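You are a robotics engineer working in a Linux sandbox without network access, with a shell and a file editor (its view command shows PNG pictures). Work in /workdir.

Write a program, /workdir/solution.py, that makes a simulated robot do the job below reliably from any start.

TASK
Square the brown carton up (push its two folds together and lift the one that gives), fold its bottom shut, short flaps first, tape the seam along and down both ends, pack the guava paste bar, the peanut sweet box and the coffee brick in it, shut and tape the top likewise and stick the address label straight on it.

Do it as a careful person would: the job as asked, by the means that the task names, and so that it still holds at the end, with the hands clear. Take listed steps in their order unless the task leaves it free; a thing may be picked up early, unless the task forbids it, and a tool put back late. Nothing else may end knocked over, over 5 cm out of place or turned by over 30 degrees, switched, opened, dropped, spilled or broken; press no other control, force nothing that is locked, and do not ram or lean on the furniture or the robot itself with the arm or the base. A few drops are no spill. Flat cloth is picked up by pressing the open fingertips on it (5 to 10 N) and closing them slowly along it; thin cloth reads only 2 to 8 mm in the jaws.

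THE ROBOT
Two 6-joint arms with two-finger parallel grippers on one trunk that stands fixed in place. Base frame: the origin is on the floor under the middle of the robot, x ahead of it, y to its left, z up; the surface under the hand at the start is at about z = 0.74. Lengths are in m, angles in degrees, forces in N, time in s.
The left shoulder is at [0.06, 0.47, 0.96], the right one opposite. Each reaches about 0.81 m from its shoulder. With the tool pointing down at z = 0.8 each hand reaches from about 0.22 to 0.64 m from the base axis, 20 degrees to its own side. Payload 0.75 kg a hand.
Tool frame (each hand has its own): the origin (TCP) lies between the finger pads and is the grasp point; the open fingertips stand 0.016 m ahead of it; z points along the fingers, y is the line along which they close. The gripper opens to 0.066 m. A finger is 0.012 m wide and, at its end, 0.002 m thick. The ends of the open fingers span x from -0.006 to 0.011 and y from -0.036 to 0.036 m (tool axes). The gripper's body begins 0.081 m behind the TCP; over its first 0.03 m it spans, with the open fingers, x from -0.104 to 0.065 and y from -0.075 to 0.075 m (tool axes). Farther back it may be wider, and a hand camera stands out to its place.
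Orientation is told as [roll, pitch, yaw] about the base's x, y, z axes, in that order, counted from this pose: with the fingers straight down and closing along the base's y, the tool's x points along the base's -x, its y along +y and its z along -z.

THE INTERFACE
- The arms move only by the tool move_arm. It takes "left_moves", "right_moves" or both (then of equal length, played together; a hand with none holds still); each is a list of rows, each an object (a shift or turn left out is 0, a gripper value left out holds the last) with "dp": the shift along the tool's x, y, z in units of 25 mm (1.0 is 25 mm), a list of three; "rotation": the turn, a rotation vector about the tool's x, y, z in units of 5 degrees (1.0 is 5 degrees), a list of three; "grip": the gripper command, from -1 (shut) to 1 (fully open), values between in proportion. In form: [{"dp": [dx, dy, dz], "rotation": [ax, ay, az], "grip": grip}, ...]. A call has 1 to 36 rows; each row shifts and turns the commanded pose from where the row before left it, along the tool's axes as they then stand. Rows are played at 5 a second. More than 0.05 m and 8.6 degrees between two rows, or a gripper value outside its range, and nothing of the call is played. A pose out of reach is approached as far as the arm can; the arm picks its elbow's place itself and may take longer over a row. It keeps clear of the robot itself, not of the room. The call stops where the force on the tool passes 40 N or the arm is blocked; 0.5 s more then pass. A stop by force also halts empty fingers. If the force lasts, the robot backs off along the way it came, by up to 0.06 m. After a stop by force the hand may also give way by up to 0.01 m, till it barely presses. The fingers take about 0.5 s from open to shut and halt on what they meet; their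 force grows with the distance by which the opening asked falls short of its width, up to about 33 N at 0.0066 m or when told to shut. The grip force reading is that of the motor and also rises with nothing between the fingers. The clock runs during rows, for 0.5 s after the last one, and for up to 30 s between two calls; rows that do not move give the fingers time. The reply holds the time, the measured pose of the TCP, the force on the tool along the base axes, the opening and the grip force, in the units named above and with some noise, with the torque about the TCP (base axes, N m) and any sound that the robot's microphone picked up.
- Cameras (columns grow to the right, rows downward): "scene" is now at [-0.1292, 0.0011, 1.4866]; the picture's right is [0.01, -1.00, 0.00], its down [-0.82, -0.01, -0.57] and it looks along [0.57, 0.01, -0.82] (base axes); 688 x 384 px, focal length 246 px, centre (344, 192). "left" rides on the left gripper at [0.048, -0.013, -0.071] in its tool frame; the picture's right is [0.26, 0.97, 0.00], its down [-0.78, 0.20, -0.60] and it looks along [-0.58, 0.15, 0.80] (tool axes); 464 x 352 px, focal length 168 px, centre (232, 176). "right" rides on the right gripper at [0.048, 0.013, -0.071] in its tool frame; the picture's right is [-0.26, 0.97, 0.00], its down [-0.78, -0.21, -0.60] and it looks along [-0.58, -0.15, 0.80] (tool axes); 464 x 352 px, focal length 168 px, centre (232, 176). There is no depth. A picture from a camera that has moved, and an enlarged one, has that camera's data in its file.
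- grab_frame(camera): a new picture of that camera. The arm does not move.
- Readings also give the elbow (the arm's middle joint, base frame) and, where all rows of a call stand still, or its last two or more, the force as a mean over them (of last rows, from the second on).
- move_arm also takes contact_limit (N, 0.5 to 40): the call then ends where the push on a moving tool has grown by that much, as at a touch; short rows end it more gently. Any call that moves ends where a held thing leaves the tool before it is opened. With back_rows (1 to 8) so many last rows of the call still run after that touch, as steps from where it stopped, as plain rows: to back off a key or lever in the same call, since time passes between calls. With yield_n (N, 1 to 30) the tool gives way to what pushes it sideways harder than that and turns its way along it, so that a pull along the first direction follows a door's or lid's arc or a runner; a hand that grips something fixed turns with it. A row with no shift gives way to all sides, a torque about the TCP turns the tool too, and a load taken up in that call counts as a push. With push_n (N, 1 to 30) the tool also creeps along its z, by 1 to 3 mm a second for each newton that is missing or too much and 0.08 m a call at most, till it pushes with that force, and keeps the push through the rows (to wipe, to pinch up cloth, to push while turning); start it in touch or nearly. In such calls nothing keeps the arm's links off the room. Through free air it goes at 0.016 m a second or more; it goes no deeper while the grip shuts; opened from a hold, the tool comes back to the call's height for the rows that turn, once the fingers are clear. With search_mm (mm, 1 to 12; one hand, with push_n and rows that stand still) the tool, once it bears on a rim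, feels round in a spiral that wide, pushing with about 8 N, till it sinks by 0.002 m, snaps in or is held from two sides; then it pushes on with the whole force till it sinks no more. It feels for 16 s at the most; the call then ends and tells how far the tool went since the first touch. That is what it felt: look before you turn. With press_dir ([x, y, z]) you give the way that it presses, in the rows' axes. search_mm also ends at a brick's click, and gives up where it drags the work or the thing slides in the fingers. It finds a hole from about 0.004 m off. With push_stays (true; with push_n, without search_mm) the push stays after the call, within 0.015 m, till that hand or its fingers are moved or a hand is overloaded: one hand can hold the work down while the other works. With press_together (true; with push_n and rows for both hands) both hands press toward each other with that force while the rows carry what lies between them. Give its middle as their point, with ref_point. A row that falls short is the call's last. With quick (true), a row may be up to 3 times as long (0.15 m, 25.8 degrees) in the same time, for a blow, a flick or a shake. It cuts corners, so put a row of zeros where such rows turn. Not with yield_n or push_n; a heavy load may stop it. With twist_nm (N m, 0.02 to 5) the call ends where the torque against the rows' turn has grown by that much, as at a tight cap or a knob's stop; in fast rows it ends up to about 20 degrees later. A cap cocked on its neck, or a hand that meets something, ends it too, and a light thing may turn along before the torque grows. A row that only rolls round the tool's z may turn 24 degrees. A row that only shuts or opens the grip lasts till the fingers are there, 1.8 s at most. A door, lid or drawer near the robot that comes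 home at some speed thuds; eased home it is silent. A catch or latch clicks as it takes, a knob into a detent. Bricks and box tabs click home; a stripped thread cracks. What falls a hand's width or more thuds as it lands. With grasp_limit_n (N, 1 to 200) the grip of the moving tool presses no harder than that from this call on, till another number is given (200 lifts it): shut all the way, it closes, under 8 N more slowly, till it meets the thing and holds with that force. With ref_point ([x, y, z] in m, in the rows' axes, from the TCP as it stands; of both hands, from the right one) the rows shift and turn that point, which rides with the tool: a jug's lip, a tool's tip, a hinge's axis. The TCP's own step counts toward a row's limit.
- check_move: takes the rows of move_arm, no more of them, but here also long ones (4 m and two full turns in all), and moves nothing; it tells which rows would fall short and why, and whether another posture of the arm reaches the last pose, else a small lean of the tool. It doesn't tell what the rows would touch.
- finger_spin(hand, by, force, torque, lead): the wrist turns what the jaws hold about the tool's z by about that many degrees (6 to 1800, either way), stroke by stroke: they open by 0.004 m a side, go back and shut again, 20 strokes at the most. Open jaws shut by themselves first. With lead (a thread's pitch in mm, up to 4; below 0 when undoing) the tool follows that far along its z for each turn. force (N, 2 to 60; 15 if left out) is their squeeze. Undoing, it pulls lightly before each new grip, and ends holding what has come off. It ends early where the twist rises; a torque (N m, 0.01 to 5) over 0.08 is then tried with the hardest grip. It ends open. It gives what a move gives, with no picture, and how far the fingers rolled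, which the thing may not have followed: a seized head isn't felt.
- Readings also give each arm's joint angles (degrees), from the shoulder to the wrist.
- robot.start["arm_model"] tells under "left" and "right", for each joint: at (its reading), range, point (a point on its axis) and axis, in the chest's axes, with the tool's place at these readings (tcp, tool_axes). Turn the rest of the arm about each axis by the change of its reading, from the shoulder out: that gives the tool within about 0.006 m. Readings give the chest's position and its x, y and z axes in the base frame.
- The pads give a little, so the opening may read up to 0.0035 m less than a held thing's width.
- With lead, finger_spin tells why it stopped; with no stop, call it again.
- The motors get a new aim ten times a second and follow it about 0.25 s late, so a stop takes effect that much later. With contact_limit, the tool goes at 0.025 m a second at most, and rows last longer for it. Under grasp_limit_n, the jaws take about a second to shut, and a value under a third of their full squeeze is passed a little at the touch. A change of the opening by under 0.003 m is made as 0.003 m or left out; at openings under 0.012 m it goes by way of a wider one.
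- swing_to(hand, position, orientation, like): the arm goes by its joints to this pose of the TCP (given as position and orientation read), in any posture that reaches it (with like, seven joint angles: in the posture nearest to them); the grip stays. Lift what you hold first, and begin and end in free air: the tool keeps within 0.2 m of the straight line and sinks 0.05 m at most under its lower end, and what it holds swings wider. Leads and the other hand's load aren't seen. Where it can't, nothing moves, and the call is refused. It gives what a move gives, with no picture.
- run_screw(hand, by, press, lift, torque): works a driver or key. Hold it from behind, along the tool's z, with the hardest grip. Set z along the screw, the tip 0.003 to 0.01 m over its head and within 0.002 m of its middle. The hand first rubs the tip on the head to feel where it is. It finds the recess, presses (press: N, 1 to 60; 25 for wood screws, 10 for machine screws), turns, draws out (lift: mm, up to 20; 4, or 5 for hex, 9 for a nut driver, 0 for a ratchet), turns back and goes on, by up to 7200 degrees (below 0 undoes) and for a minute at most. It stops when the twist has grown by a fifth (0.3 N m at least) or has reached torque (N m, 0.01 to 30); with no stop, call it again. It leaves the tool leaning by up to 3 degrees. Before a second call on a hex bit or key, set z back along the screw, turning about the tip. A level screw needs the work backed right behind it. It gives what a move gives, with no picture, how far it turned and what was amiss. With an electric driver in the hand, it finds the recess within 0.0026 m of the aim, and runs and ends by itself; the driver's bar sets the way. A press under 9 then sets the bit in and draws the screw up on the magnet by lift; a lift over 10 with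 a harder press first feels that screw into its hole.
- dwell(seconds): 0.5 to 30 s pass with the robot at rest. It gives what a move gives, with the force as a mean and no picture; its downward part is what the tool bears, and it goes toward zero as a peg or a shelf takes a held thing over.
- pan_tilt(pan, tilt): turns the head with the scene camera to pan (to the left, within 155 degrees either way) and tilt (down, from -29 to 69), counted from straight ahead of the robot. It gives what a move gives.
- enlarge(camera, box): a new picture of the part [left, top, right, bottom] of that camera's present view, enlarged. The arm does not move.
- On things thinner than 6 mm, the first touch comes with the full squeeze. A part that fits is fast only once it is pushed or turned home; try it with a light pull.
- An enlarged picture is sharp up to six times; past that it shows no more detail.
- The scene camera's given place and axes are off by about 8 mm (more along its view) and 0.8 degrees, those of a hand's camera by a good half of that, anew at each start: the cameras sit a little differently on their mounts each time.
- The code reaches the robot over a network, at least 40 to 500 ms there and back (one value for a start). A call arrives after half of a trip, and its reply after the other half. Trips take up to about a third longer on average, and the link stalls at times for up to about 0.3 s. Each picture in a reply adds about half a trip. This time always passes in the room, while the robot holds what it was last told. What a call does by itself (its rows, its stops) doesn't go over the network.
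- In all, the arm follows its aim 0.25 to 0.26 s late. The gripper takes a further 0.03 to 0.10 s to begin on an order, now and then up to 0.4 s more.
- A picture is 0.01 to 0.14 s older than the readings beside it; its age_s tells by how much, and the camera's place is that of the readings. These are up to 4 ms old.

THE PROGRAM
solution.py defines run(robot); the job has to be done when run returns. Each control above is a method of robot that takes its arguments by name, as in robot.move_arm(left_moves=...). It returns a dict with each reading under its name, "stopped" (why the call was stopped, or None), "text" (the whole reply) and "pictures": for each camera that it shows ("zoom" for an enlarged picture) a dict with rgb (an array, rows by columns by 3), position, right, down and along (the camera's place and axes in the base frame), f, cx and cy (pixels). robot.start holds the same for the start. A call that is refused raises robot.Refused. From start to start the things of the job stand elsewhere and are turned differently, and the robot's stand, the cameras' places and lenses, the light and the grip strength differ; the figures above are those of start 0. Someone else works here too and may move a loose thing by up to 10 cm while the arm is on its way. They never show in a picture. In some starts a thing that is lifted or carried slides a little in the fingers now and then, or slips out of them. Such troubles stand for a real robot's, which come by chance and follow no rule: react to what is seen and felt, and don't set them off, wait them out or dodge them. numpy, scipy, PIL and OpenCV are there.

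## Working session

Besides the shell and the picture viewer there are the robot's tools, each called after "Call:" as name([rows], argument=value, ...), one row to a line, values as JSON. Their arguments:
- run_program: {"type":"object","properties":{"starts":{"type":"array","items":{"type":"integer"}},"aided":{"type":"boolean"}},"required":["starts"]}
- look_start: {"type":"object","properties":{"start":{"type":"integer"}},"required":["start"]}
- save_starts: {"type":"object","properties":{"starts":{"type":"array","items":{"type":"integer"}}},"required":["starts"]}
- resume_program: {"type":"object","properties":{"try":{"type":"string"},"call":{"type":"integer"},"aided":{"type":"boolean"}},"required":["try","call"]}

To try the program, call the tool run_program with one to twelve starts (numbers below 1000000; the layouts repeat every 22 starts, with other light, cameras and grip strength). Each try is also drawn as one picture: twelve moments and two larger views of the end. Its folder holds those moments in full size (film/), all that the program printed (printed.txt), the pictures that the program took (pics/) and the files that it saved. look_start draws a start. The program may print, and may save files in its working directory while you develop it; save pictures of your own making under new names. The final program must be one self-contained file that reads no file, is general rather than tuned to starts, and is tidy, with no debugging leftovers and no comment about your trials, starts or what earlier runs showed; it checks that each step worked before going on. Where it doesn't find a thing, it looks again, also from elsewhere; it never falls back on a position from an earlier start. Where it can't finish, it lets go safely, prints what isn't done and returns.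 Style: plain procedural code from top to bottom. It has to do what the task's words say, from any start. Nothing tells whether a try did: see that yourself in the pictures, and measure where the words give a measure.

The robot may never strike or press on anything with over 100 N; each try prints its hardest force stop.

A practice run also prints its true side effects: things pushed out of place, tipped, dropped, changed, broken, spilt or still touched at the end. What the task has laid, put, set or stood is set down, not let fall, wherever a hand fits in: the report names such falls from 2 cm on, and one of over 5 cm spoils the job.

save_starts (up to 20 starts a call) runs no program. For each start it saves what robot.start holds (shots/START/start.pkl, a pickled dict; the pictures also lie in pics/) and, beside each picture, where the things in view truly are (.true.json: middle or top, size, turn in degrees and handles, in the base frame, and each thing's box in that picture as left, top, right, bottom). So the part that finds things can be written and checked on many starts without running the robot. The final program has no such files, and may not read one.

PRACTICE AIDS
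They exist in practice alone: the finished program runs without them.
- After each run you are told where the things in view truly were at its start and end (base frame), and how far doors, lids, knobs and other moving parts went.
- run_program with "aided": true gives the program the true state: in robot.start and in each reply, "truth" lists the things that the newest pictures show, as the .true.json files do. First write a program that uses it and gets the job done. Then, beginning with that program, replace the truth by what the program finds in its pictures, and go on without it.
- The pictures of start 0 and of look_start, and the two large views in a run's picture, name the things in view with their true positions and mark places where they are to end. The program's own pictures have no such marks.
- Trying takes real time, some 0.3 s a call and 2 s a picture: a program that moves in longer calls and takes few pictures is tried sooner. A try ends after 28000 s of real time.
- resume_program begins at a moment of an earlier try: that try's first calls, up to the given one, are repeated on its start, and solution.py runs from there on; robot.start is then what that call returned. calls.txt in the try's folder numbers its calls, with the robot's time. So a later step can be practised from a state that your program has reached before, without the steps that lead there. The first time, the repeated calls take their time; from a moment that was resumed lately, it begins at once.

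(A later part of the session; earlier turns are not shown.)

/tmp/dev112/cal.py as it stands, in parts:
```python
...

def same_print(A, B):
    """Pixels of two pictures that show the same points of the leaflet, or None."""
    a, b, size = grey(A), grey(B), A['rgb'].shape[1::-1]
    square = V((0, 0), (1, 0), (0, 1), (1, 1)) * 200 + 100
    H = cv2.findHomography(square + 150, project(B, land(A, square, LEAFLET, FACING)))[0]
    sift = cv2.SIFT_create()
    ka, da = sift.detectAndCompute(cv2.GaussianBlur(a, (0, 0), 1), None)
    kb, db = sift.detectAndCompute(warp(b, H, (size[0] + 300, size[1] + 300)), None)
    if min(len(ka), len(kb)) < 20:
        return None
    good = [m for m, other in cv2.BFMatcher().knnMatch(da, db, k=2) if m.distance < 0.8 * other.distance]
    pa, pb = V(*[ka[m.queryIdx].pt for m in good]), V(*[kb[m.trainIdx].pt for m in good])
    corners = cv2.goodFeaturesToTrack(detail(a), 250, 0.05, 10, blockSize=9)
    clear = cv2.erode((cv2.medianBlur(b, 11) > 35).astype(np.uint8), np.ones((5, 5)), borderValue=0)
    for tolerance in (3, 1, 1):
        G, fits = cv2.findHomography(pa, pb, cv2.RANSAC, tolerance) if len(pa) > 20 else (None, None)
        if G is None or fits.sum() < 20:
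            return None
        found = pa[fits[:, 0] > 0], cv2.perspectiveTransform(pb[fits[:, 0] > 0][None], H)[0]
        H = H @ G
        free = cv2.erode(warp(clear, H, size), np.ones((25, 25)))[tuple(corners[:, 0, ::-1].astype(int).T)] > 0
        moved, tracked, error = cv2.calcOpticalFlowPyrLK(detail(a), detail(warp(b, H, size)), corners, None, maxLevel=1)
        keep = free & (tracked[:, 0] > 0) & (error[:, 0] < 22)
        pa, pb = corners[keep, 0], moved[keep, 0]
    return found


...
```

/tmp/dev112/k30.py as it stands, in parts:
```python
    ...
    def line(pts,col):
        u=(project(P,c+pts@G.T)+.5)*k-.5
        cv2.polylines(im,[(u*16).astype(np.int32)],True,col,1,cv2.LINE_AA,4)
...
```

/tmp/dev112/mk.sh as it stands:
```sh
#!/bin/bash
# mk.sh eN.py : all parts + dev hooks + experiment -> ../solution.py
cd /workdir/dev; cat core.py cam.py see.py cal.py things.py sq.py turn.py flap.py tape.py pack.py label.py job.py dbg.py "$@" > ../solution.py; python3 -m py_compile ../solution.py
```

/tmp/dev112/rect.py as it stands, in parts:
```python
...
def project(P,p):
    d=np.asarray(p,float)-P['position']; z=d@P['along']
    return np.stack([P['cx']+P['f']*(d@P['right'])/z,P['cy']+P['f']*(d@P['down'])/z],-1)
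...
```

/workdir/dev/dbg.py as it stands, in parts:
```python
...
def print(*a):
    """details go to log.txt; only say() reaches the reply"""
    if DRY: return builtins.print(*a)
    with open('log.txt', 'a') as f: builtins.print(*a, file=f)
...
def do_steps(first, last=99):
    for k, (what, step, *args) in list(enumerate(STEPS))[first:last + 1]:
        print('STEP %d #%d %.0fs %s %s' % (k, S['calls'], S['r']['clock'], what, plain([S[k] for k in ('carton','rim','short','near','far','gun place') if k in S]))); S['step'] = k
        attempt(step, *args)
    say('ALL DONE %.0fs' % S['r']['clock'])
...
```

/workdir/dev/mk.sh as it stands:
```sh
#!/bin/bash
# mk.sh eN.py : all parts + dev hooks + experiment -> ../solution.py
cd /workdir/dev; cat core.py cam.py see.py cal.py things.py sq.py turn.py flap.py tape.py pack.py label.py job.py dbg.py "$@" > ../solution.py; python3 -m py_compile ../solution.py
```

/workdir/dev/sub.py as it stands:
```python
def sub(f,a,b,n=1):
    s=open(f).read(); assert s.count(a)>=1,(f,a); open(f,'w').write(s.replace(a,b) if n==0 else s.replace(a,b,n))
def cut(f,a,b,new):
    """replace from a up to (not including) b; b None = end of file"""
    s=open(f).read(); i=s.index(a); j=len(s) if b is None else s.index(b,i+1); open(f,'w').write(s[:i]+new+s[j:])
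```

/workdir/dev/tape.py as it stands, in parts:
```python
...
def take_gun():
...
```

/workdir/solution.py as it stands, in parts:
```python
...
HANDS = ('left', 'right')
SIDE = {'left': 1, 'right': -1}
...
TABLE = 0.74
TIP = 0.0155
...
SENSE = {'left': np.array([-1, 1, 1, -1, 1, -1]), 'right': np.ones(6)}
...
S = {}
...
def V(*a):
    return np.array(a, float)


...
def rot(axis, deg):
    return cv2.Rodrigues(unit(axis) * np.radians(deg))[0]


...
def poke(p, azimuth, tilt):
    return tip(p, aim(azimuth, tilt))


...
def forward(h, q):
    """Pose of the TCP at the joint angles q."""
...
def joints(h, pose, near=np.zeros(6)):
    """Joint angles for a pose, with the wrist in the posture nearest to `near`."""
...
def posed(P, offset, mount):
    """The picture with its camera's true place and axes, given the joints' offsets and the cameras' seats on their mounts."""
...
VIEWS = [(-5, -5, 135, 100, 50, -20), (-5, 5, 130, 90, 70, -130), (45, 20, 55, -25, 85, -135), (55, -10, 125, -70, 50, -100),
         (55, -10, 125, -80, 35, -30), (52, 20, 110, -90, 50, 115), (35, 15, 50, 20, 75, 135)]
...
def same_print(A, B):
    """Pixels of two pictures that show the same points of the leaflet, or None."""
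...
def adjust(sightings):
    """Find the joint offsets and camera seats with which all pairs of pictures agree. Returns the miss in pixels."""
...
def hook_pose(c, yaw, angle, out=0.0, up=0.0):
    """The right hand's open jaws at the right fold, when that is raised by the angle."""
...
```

View /tmp/v.png

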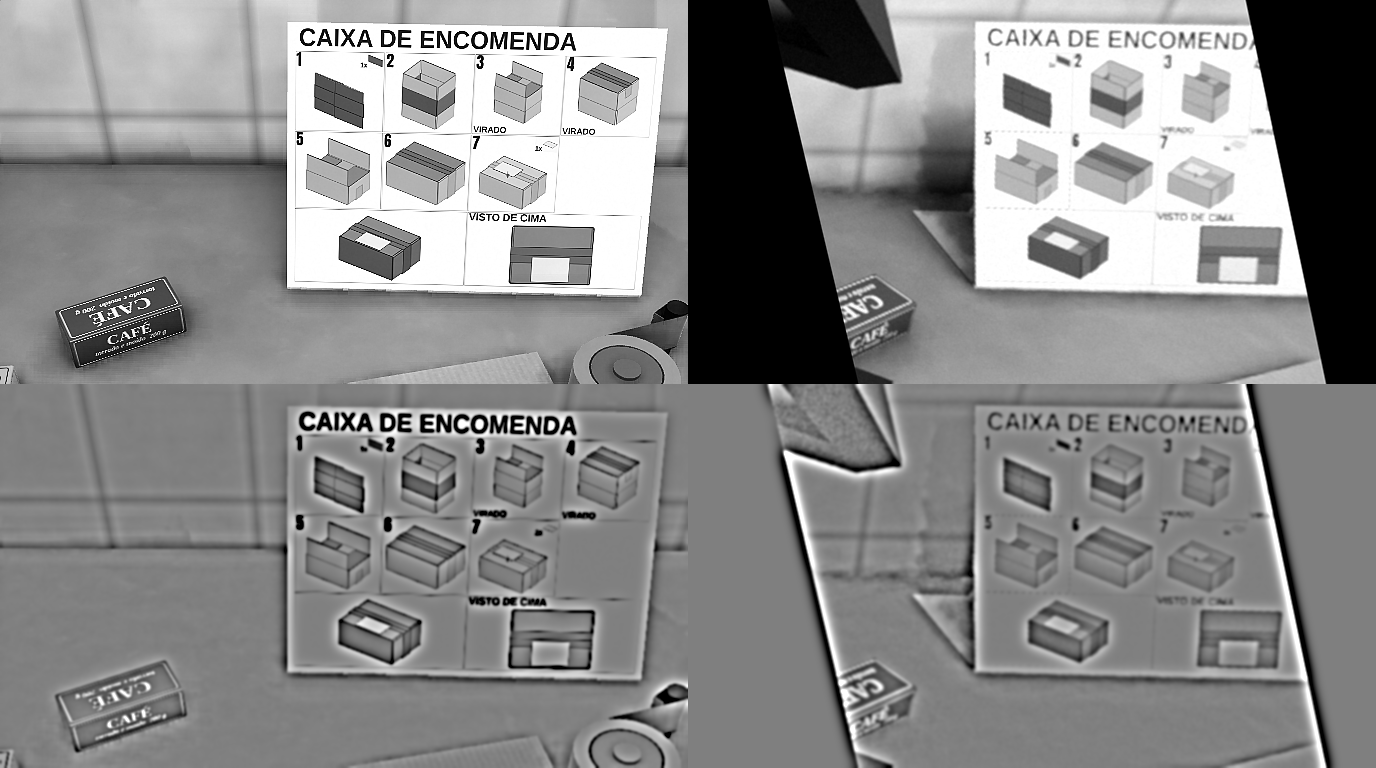

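```bash
cd /workdir/dev; cat ../runs/161_start5011/pics/008_zoom.json | head -c 600; echo; cat > k92.py <<'P'
"""offline test of the calibration on recorded runs: k92.py variant runs..."""
import sys,glob,json,pickle,os,time; sys.path.insert(0,'/workdir/dev/old/f161')
import solution as so
from solution import *
cv2.setNumThreads(1)
def load(f,camera,q):
    j=json.load(open(f[:-4]+'.json')); j['rgb']=cv2.imread(f)[...,::-1]
    return posed({'rgb':np.ascontiguousarray(j['rgb']),'f':j['f'],'middle':V(j['cx'],j['cy'])-0.5,'told':(camera,q,V(*j['position']),np.stack([j['right'],j['down'],j['along']],1))},{h:np.zeros(6) for h in HANDS},{c:np.zeros(6) for c in HANDS+('scene',)})
def shots(d):
    fs=sorted(glob.glob(d+'/pics/*_zoom.png'),key=lambda f:int(os.path.basename(f).split('_')[0]))[:15]
    return load(fs[0],'scene',None),[load(f,HANDS[k%2],VIEWS[k//2]*SENSE[HANDS[k%2]]) for k,f in enumerate(fs[1:])]
def work():
    out=[]
    for h in HANDS:
        for p,R in (poke(V(.42,SIDE[h]*.12,.76),-SIDE[h]*50,20),poke(V(.45,SIDE[h]*.05,.93),-SIDE[h]*80,50),poke(V(.45,SIDE[h]*.35,.78),0,20)):
            q=joints(h,(p,R)); out.append(forward(h,q+S['offset'][h])[0]-p)
    return V(*out)
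if __name__=='__main__':
    variant=sys.argv[1]
    if variant!='old': exec(open(variant+'.py').read(),so.__dict__)
    res={}
    for d in sorted(sum([glob.glob('../runs/%s*'%r) for r in sys.argv[2:]],[])):
        A,Bs=shots(d); t=time.time(); s=[(A,B,*p) for B in Bs for p in [so.same_print(A,B)] if p]
        miss=so.adjust(s) if s else 9
        res[os.path.basename(d)]=dict(n=len(s),pts=[len(x[2]) for x in s],miss=miss,work=work(),t=time.time()-t)
    pickle.dump(res,open('/tmp/cal_%s_%s.pkl'%(variant,sys.argv[2]),'wb'))
P
cat > cv1.py <<'P'
def detail(image):
    """The picture's fine print, at the same contrast everywhere."""
    image = cv2.GaussianBlur(image.astype('f'), (0, 0), 1.6)
    image -= cv2.GaussianBlur(image, (0, 0), 6)
    return np.clip(128 + 50 * image / np.sqrt(cv2.GaussianBlur(image ** 2, (0, 0), 8) + 25), 0, 255).astype(np.uint8)
P
cat > k93.py <<'P'
import sys,glob,pickle,numpy as np
def get(v):
    r={}
    for f in glob.glob('/tmp/cal_%s_*.pkl'%v): r.update(pickle.load(open(f,'rb')))
    return r
old=get('old')
for v in sys.argv[1:]:
    r=get(v); ks=sorted(r)
    print(v,len(ks),'sightings',sorted(r[k]['n'] for k in ks)[:12],'median pts %.0f'%np.median([np.median(r[k]['pts']) for k in ks]),'least median',min(np.median(r[k]['pts']) for k in ks),'miss',np.percentile([r[k]['miss'] for k in ks],(50,90,100)).round(3),'time %.1f'%np.mean([r[k]['t'] for k in ks]))
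    d={k:1000*np.linalg.norm(r[k]['work']-old[k]['work'],axis=1).max() for k in ks if k in old}
    print('   mm from old',np.percentile(list(d.values()),(50,90)).round(1),[(k[-4:],round(d[k],1),old[k]['n']) for k in sorted(d,key=d.get)[-5:]])
P
(python3 k92.py old 138 146 151 154 161 & python3 k92.py cv1 138 146 151 154 161; wait); python3 k93.py old cv1
```

```text
{"position": [-0.1183, 0.0, 1.5016], "right": [0.0002, -1.0, 0.0], "down": [-0.7069, -0.0001, -0.7073], "along": [0.7073, 0.0001, -0.7069], "f": 978.8, "cx": 345.5, "cy": 353.4, "age_s": 0.025}
old 59 sightings [3, 9, 10, 10, 10, 11, 11, 12, 12, 12, 12, 13] median pts 51 least median 24.0 miss [0.106 0.148 0.22 ] time 5.5
   mm from old [0. 0.] [('5008', np.float64(0.0), 13), ('5009', np.float64(0.0), 14), ('5010', np.float64(0.0), 13), ('5011', np.float64(0.0), 3), ('5012', np.float64(0.0), 14)]
cv1 59 sightings [12, 13, 13, 13, 14, 14, 14, 14, 14, 14, 14, 14] median pts 106 least median 64.0 miss [0.059 0.08  0.086] time 5.9
   mm from old [0.3 1.5] [('1008', np.float64(2.4), 10), ('4010', np.float64(3.0), 11), ('3008', np.float64(3.1), 10), ('1004', np.float64(3.4), 9), ('5011', np.float64(12.5), 3)]
```

```bash
cd /workdir/dev; python3 - <<'P'
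from sub import *
cut('cal.py','def detail(image):','def same_print',open('cv1.py').read()+'\n\n')
P
```

```text
(no output)
```

```bash
cd /workdir/dev
cat > x10.py <<'P'
GIVE_UP=2
def main(robot):
    do_steps(0,1)
P
./mk.sh x10.py; echo ok
```

```text
ok
```

Call:
run_program(starts=[5002,5007,5011,3009])

```text
start 5002: the program ran to its end; ended at 121 s after 90 calls; force stops 0; side effects: none; picture: runs/164_start5002/film.png
truly, at the start (base frame, m): guava paste bar middle [0.333, 0.36, 0.759], turned 71.0 degrees; brown carton inside top [0.431, 0.159, 0.828], turned -94.0 degrees; peanut sweet box middle [0.588, 0.356, 0.759], turned 13.0 degrees; coffee brick middle [0.45, 0.427, 0.761], turned -115.0 degrees; address label middle [0.508, -0.48, 0.815], turned -55.0 degrees; brown carton left bottom flap middle [0.388, 0.197, 0.749], turned to 0.0 degrees (shut 90.0, open 0.0); brown carton back bottom flap middle [0.369, -0.007, 0.752], turned to 0.0 degrees (shut 90.0, open 0.0); brown carton front bottom flap middle [0.382, 0.162, 0.742], turned to 0.0 degrees (shut 90.0, open 0.0); brown carton back wall middle [0.462, -0.014, 0.752], turned to 178.0 degrees (shut 90.0, open 0.0); brown carton left wall middle [0.478, 0.19, 0.749], turned to 2.0 degrees (shut 90.0, open 0.0); brown carton back top flap middle [0.556, -0.021, 0.752], turned to 0.0 degrees (shut 90.0, open 0.0); brown carton left top flap middle [0.567, 0.184, 0.749], turned to 0.0 degrees (shut 90.0, open 0.0); red tape gun middle [0.503, -0.261, 0.769], turned 1.0 degrees
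truly, at the end (base frame, m): brown carton middle [0.395, 0.001, 0.742], turned -93.0 degrees; guava paste bar middle [0.333, 0.36, 0.759], turned 71.0 degrees; peanut sweet box middle [0.588, 0.356, 0.759], turned 13.0 degrees; coffee brick middle [0.45, 0.427, 0.761], turned -115.0 degrees; address label middle [0.508, -0.48, 0.815], turned -55.0 degrees; label feeder middle [0.529, -0.466, 0.777], turned -55.0 degrees; red tape gun middle [0.503, -0.261, 0.769], turned 1.0 degrees
truly, parts that move: brown carton left bottom flap turns from 90 (shut) to 0 (open) degrees: 0 at the start, 0 to 0 on the way, 0 at the end; brown carton back bottom flap turns from 90 (shut) to 0 (open) degrees: 0 at the start, 0 to 0.2 on the way, 0.2 at the end; brown carton front bottom flap turns from 90 (shut) to 0 (open) degrees: 0 at the start, 0 to 2.2 on the way, 0.9 at the end; brown carton back wall turns from 90 (shut) to 0 (open) degrees: 178 at the start, 45 to 178 on the way, 88.5 at the end; brown carton left wall turns from 90 (shut) to 0 (open) degrees: 2 at the start, 2 to 135 on the way, 91.5 at the end; brown carton back top flap turns from 90 (shut) to 0 (open) degrees: 0 at the start, 0 to 0.2 on the way, 0.2 at the end; brown carton left top flap turns from 90 (shut) to 0 (open) degrees: 0 at the start, 0 to 0 on the way, 0 at the end; brown carton front top flap turns from 90 (shut) to 0 (open) degrees: 0 at the start, 0 to 1.3 on the way, 1 at the end
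ALL DONE 120s

start 5007: the program ran to its end; ended at 162 s after 108 calls; force stops 0; side effects: none; picture: runs/164_start5007/film.png
truly, at the start (base frame, m): brown carton middle [0.45, 0.11, 0.742], turned -90.0 degrees; guava paste bar middle [0.297, 0.402, 0.759], turned 87.0 degrees; brown carton inside top [0.405, 0.11, 0.828], turned -90.0 degrees; peanut sweet box middle [0.451, 0.366, 0.759], turned -149.0 degrees; coffee brick middle [0.603, 0.367, 0.761], turned -43.0 degrees; address label middle [0.525, -0.43, 0.815], turned -90.0 degrees; brown carton back bottom flap middle [0.356, -0.06, 0.752], turned to 0.0 degrees (shut 90.0, open 0.0); brown carton back wall middle [0.45, -0.06, 0.752], turned to 178.0 degrees (shut 90.0, open 0.0); brown carton front bottom flap middle [0.356, 0.11, 0.742], turned to 0.0 degrees (shut 90.0, open 0.0); brown carton left bottom flap middle [0.36, 0.145, 0.749], turned to 0.0 degrees (shut 90.0, open 0.0); brown carton left wall middle [0.45, 0.145, 0.749], turned to 2.0 degrees (shut 90.0, open 0.0); brown carton left top flap middle [0.54, 0.145, 0.749], turned to 0.0 degrees (shut 90.0, open 0.0); brown carton back top flap middle [0.544, -0.06, 0.752], turned to 0.0 degrees (shut 90.0, open 0.0); red tape gun middle [0.449, -0.276, 0.769], turned 2.0 degrees; brown carton front top flap middle [0.544, 0.11, 0.742], turned to 0.0 degrees (shut 90.0, open 0.0)
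truly, at the end (base frame, m): brown carton middle [0.394, 0.0, 0.742], turned -87.0 degrees; guava paste bar middle [0.297, 0.402, 0.759], turned 87.0 degrees; peanut sweet box middle [0.451, 0.366, 0.759], turned -149.0 degrees; coffee brick middle [0.603, 0.367, 0.761], turned -43.0 degrees; address label middle [0.525, -0.43, 0.815], turned -90.0 degrees; label feeder middle [0.551, -0.43, 0.777], turned -90.0 degrees; red tape gun middle [0.449, -0.276, 0.769], turned 2.0 degrees
truly, parts that move: brown carton back bottom flap turns from 90 (shut) to 0 (open) degrees: 0 at the start, 0 to 0.1 on the way, 0.1 at the end; brown carton back wall turns from 90 (shut) to 0 (open) degrees: 178 at the start, 45 to 178 on the way, 88.2 at the end; brown carton front bottom flap turns from 90 (shut) to 0 (open) degrees: 0 at the start, 0 to 3.3 on the way, 0.9 at the end; brown carton left bottom flap turns from 90 (shut) to 0 (open) degrees: 0 at the start, 0 to 0 on the way, -0 at the end; brown carton left wall turns from 90 (shut) to 0 (open) degrees: 2 at the start, 2 to 135 on the way, 91.8 at the end; brown carton left top flap turns from 90 (shut) to 0 (open) degrees: 0 at the start, 0 to 0 on the way, 0 at the end; brown carton back top flap turns from 90 (shut) to 0 (open) degrees: 0 at the start, 0 to 0.2 on the way, 0.2 at the end; brown carton front top flap turns from 90 (shut) to 0 (open) degrees: 0 at the start, 0 to 0.3 on the way, 0.2 at the end
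ALL DONE 160s

start 5011: the program ran to its end; ended at 260 s after 164 calls; force stops 1, the hardest at 40 N; side effects: none; picture: runs/164_start5011/film.png
truly, at the start (base frame, m): guava paste bar middle [0.387, 0.344, 0.759], turned -101.0 degrees; brown carton inside top [0.399, 0.023, 0.828], turned -77.0 degrees; peanut sweet box middle [0.527, 0.366, 0.759], turned -174.0 degrees; coffee brick middle [0.678, 0.248, 0.761], turned 118.0 degrees; address label middle [0.654, -0.488, 0.815], turned -122.0 degrees; brown carton front bottom flap middle [0.351, 0.012, 0.742], turned to 0.0 degrees (shut 90.0, open 0.0); brown carton left bottom flap middle [0.347, 0.047, 0.749], turned to 0.0 degrees (shut 90.0, open 0.0); brown carton back bottom flap middle [0.39, -0.153, 0.752], turned to 0.0 degrees (shut 90.0, open 0.0); brown carton left wall middle [0.434, 0.068, 0.749], turned to 2.0 degrees (shut 90.0, open 0.0); brown carton back wall middle [0.481, -0.132, 0.752], turned to 178.0 degrees (shut 90.0, open 0.0); brown carton front top flap middle [0.534, 0.055, 0.742], turned to 0.0 degrees (shut 90.0, open 0.0); brown carton left top flap middle [0.522, 0.088, 0.749], turned to 0.0 degrees (shut 90.0, open 0.0); brown carton back top flap middle [0.572, -0.111, 0.752], turned to 0.0 degrees (shut 90.0, open 0.0); red tape gun middle [0.535, -0.296, 0.769], turned -8.0 degrees
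truly, at the end (base frame, m): brown carton middle [0.405, -0.002, 0.742], turned -90.0 degrees; guava paste bar middle [0.387, 0.344, 0.759], turned -101.0 degrees; peanut sweet box middle [0.527, 0.366, 0.759], turned -174.0 degrees; coffee brick middle [0.678, 0.248, 0.761], turned 118.0 degrees; address label middle [0.654, -0.488, 0.815], turned -122.0 degrees; label feeder middle [0.676, -0.502, 0.777], turned -122.0 degrees; red tape gun middle [0.535, -0.296, 0.769], turned -8.0 degrees
truly, parts that move: brown carton front bottom flap turns from 90 (shut) to 0 (open) degrees: 0 at the start, 0 to 1.5 on the way, 0.9 at the end; brown carton left bottom flap turns from 90 (shut) to 0 (open) degrees: 0 at the start, 0 to 0.3 on the way, 0.2 at the end; brown carton back bottom flap turns from 90 (shut) to 0 (open) degrees: 0 at the start, 0 to 0.3 on the way, 0.3 at the end; brown carton left wall turns from 90 (shut) to 0 (open) degrees: 2 at the start, 2 to 135 on the way, 92.2 at the end; brown carton back wall turns from 90 (shut) to 0 (open) degrees: 178 at the start, 45 to 178 on the way, 87.8 at the end; brown carton front top flap turns from 90 (shut) to 0 (open) degrees: 0 at the start, 0 to 1.1 on the way, 0.8 at the end; brown carton left top flap turns from 90 (shut) to 0 (open) degrees: 0 at the start, 0 to 0.2 on the way, 0.1 at the end; brown carton back top flap turns from 90 (shut) to 0 (open) degrees: 0 at the start, 0 to 0.2 on the way, 0.2 at the end
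TROUBLE #104 167s a move was cut short (stopped in row 3 (right hand): the force on the tool passed its limit at 40 N (the readings are from after the stop)) | square:895 open_up:861
ALL DONE 258s

start 3009: the program ran to its end; ended at 143 s after 109 calls; force stops 0; side effects: none; picture: runs/164_start3009/film.png
truly, at the start (base frame, m): brown carton middle [0.442, 0.033, 0.742], turned -77.0 degrees; guava paste bar middle [0.387, 0.344, 0.759], turned -101.0 degrees; brown carton inside top [0.399, 0.023, 0.828], turned -77.0 degrees; peanut sweet box middle [0.527, 0.366, 0.759], turned -174.0 degrees; coffee brick middle [0.678, 0.248, 0.761], turned 118.0 degrees; address label middle [0.654, -0.488, 0.815], turned -122.0 degrees; brown carton back bottom flap middle [0.39, -0.153, 0.752], turned to 0.0 degrees (shut 90.0, open 0.0); brown carton left wall middle [0.434, 0.068, 0.749], turned to 2.0 degrees (shut 90.0, open 0.0); brown carton left bottom flap middle [0.347, 0.047, 0.749], turned to 0.0 degrees (shut 90.0, open 0.0); brown carton front bottom flap middle [0.351, 0.012, 0.742], turned to 0.0 degrees (shut 90.0, open 0.0); brown carton back wall middle [0.481, -0.132, 0.752], turned to 178.0 degrees (shut 90.0, open 0.0); brown carton left top flap middle [0.522, 0.088, 0.749], turned to 0.0 degrees (shut 90.0, open 0.0); brown carton front top flap middle [0.534, 0.055, 0.742], turned to 0.0 degrees (shut 90.0, open 0.0); brown carton back top flap middle [0.572, -0.111, 0.752], turned to 0.0 degrees (shut 90.0, open 0.0); red tape gun middle [0.535, -0.296, 0.769], turned -8.0 degrees
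truly, at the end (base frame, m): brown carton middle [0.404, -0.005, 0.742], turned -89.0 degrees; guava paste bar middle [0.387, 0.344, 0.759], turned -101.0 degrees; peanut sweet box middle [0.527, 0.366, 0.759], turned -174.0 degrees; coffee brick middle [0.678, 0.248, 0.761], turned 118.0 degrees; address label middle [0.654, -0.488, 0.815], turned -122.0 degrees; label feeder middle [0.676, -0.502, 0.777], turned -122.0 degrees; red tape gun middle [0.534, -0.297, 0.769], turned -6.0 degrees
truly, parts that move: brown carton back bottom flap turns from 90 (shut) to 0 (open) degrees: 0 at the start, 0 to 0.1 on the way, 0.1 at the end; brown carton left wall turns from 90 (shut) to 0 (open) degrees: 2 at the start, 2 to 135 on the way, 91.7 at the end; brown carton left bottom flap turns from 90 (shut) to 0 (open) degrees: 0 at the start, 0 to 0 on the way, -0 at the end; brown carton front bottom flap turns from 90 (shut) to 0 (open) degrees: 0 at the start, 0 to 1.7 on the way, 1 at the end; brown carton back wall turns from 90 (shut) to 0 (open) degrees: 178 at the start, 45 to 178 on the way, 88.3 at the end; brown carton left top flap turns from 90 (shut) to 0 (open) degrees: 0 at the start, 0 to 0 on the way, -0 at the end; brown carton front top flap turns from 90 (shut) to 0 (open) degrees: 0 at the start, 0 to 0.3 on the way, 0.2 at the end; brown carton back top flap turns from 90 (shut) to 0 (open) degrees: 0 at the start, 0 to 0.1 on the way, 0.1 at the end
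ALL DONE 142s
```

```bash
cd /workdir/dev; for s in 5011 5002 5007 3009; do echo == $s; grep -E "^sightings|^   (24|30|36|41|46) |^TROUBLE|^at " ../runs/164_start$s/log.txt | cut -c1-150 | sed 's/ CAL.*//; s/None //; s/\. /  /g; s/\.\]/]/g' | tr -s ' '; done; sed -n 861p ../runs/164_start5011/solution.py | cut -c1-120; ls ../runs/164_start5011/*trouble*.png
python3 - <<'P'
import sys; sys.path.insert(0,'old/f161')
from solution import *
np.set_printoptions(precision=0,suppress=True)
c=V(.4,.1,TABLE)
for a in (2,7,14,24,30,36,41,46,51,57,64,72):
    p,R=hook_pose(c,0,a,0,0.004); fold=c-0.12*Y+0.0035*Z+0.17*rot(X,-a)@-Y
    f1,f2=[p+R@V(0,s*0.034,TIP)-fold for s in (-1,1)]
    print(a,'finger-',1000*f1,'finger+',1000*f2,'z',100*R[:,2])
P
```

```text
== 5011
sightings 14
 24 420 8 [ 3 -4 1] [-5 4 7] [-3 12 2] [ 1 -15 -2] [ 33 26 103 7 30 79] 14.0
 30 420 13 [ 3 -7 -1] [-8 4 3] [-1 13 2] [ 8 -10 0] [ 33 24 103 10 31 67] 12.2
 36 420 23 [ 4 -8 -0] [-6 3 3] [-3 14 3] [ 4 -10 2] [ 34 22 103 14 32 54] 10.5
TROUBLE #104 167s a move was cut short (stopped in row 3 (right hand): the force on the tool passed its limit at 40 N (the readings are from after the
at 167s |l 420 188 767 lag 0,0,0 F3,1,-1 |r 456 -169 868 lag 0,0,0 F1,-2,0 
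 24 420 15 [ 4 -3 0] [-3 -3 1] [ 2 10 1] [ 3 -14 0] [34 29 97 7 32 79] 14.0
 30 420 23 [ 3 -5 -2] [-2 -4 2] [-6 13 2] [ 9 -7 2] [35 27 98 10 33 67] 12.2
 36 420 32 [-2 -5 -2] [-3 -3 2] [-6 14 3] [ 7 -7 3] [35 25 98 14 34 55] 10.5
 41 420 41 [ -5 -11 -2] [-2 -0 0] [-5 14 2] [10 -6 3] [35 24 99 17 35 44] 9.5
 46 420 50 [ -6 -16 1] [-5 2 0] [-4 16 -1] [ 5 -7 5] [36 23 99 21 36 34] 8.5
== 5002
sightings 14
 24 420 7 [-2 -4 -1] [-7 6 7] [ 1 15 8] [ -2 -17 -1] [ 42 36 85 -5 38 106] 14.0
 30 420 16 [ -7 -10 -1] [-4 -1 4] [ 6 17 10] [ 8 -4 0] [42 33 86 -2 37 93] 12.2
 36 420 23 [-10 -15 -1] [-4 -3 2] [ 4 15 7] [ 7 -3 1] [42 31 87 2 37 79] 10.5
 41 420 50 [-3 -6 3] [-3 -6 -4] [10 8 -8] [ 6 -3 4] [42 30 88 6 37 67] 9.5
 46 420 66 [ 1 -5 7] [-4 -7 -8] [ 5 8 -9] [ 5 -1 4] [41 29 89 11 37 55] 8.5
== 5007
sightings 14
 24 421 8 [-2 -4 -0] [-7 6 6] [-3 15 8] [ -1 -18 -1] [38 31 93 -0 34 94] 14.0
 30 421 17 [-5 -9 -0] [-5 2 4] [-1 16 8] [ 9 -7 2] [38 29 93 3 34 81] 12.2
 36 421 23 [ -7 -11 -1] [-4 2 3] [ 3 13 6] [ 7 -7 2] [38 28 94 7 34 68] 10.5
 41 421 50 [ 1 -5 4] [-3 -4 -3] [ 2 10 -7] [ 4 -7 4] [38 26 95 12 35 56] 9.5
 46 421 66 [ 2 -5 5] [-4 -5 -8] [ 2 10 -9] [ 7 -2 5] [38 25 95 16 36 45] 8.5
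== 3009
sightings 13
 24 420 7 [-1 -1 1] [-3 8 6] [ 4 11 4] [ -1 -16 -2] [ 32 25 105 4 29 86] 14.0
 30 420 13 [-3 -5 1] [-7 7 3] [ 2 13 5] [ 0 -15 0] [ 33 23 105 7 30 73] 12.2
 36 420 23 [-5 -8 1] [-7 3 -1] [ 2 11 4] [ 3 -10 1] [ 34 22 104 12 31 60] 10.5
 41 420 30 [ -6 -15 4] [-8 5 -1] [ 3 12 -7] [ -1 -12 2] [ 34 21 104 16 32 49] 9.5
 46 420 52 [ -5 -12 1] [-7 1 -5] [ 6 11 -8] [ -0 -11 6] [ 34 20 104 20 33 38] 8.5
        move(stop_pose(c, yaw, 27 + 25 * t, 0.002 * t - up / np.tan(np.radians(angle)), 0.004 + up), hook_pose(c, yaw, a
../runs/164_start5011/s04_trouble.png
2 finger- [ 0. -5. -4.] finger+ [62. 12. 19.] z [ 31.  17. -94.]
7 finger- [ 0. -5. -4.] finger+ [62. 12. 19.] z [ 31.  17. -94.]
14 finger- [ 0. -5. -4.] finger+ [62. 12. 19.] z [ 31.  17. -94.]
24 finger- [ 0. -0. -8.] finger+ [53. 34. 17.] z [ 30.  22. -93.]
30 finger- [  0.   2. -11.] finger+ [45. 46. 16.] z [ 29.  26. -92.]
36 finger- [  0.   5. -13.] finger+ [35. 56. 15.] z [ 28.  31. -91.]
41 finger- [  0.   8. -15.] finger+ [27. 63. 14.] z [ 26.  35. -90.]
46 finger- [  0.  10. -17.] finger+ [17. 68. 13.] z [ 24.  39. -89.]
51 finger- [  0.  12. -19.] finger+ [ 8. 72. 12.] z [ 20.  43. -88.]
57 finger- [  0.  13. -21.] finger+ [ 0. 73. 11.] z [ 18.  46. -87.]
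64 finger- [  0.  10. -21.] finger+ [ 0. 70. 11.] z [ 20.  46. -87.]
72 finger- [  0.   6. -22.] finger+ [ 0. 66. 10.] z [ 22.  46. -86.]
```

```bash
cd /workdir/dev
cat > k94.py <<'P'
import sys; exec(open('cv1.py').read())
from k92 import *
exec(open('cv1.py').read(),so.__dict__)
d='../runs/161_start5005'
A,Bs=shots(d); so.adjust([(A,B,*p) for B in Bs for p in [so.same_print(A,B)] if p])
print([{k:v.round(4).tolist() for k,v in S[n].items()} for n in ('offset','mount')])
P=posed(load(d+'/pics/249_zoom.png','scene',None),S['offset'],S['mount'])
ims=[]
for z in (0.794,0.78):
    u,v=np.meshgrid(np.arange(-0.18,0.18,0.0004),np.arange(-0.08,0.08,0.0004))
    pts=V(0.364,-0.106,z)+np.stack([u,-v,0*u],-1)@rot(Z,-21).T
    im=cv2.remap(P['rgb'],project(P,pts).astype('f'),None,cv2.INTER_CUBIC)
    for k in range(-16,17,2): cv2.line(im,(450+25*k,0),(450+25*k,12),(255,255,0)); cv2.putText(im,str(10*k),(440+25*k,26),0,0.4,(255,255,0))
    for k in range(-6,7,2): cv2.line(im,(0,200+25*k),(12,200+25*k),(255,255,0)); cv2.putText(im,str(10*k),(14,204+25*k),0,0.4,(255,255,0))
    cv2.circle(im,(450+89,200+27),130,(0,255,0)); cv2.rectangle(im,(450-382,200-67),(450-62,200-19),(0,255,0)); cv2.circle(im,(450+354,200-126),31,(0,255,0))
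    ims.append(im)
cv2.imwrite('/tmp/a.png',ims[0][...,::-1])
P
sed -i '1s/.*/import sys/' k94.py; python3 k94.py; d=../runs/161_start5009/pics; ls $d | grep png | awk -F_ '$1>570 && $1<615' | tr '\n' ' '; python3 - <<'P'
from PIL import Image
import glob
a=Image.open('/tmp/a.png'); fs=[f for f in sorted(glob.glob('/workdir/runs/161_start5009/pics/*_zoom.png')) if 570<int(f.split('/')[-1][:3])<615]
W=Image.new('RGB',(1350,400+251)); W.paste(a,(0,0))
for k,f in enumerate(fs[:1]+fs[4:7]):
    W.paste(Image.open(f).resize((450,251)),((900,0),(0,400),(450,400),(900,400))[k])
W.save('/tmp/v.png')
P
```

```text
[{'left': [1.5302, -0.3332, 0.0857, -2.6406, 1.562, -1.4524], 'right': [0.6719, -0.1554, -0.0307, -0.2979, -1.4808, -0.2363]}, {'left': [0.0044, -0.0008, -0.0108, 0.2889, -0.203, -0.2572], 'right': [-0.0029, 0.0006, -0.0045, -0.0939, -0.0487, 0.1427], 'scene': [-0.0039, -0.002, 0.0092, 0.2597, -0.2013, -0.555]}]
577_zoom.png 578_zoom.png 579_zoom.png 583_right.png 584_zoom.png 588_scene.png 589_zoom.png 590_zoom.png 591_scene.png 592_zoom.png 593_zoom.png 596_zoom.png 
```

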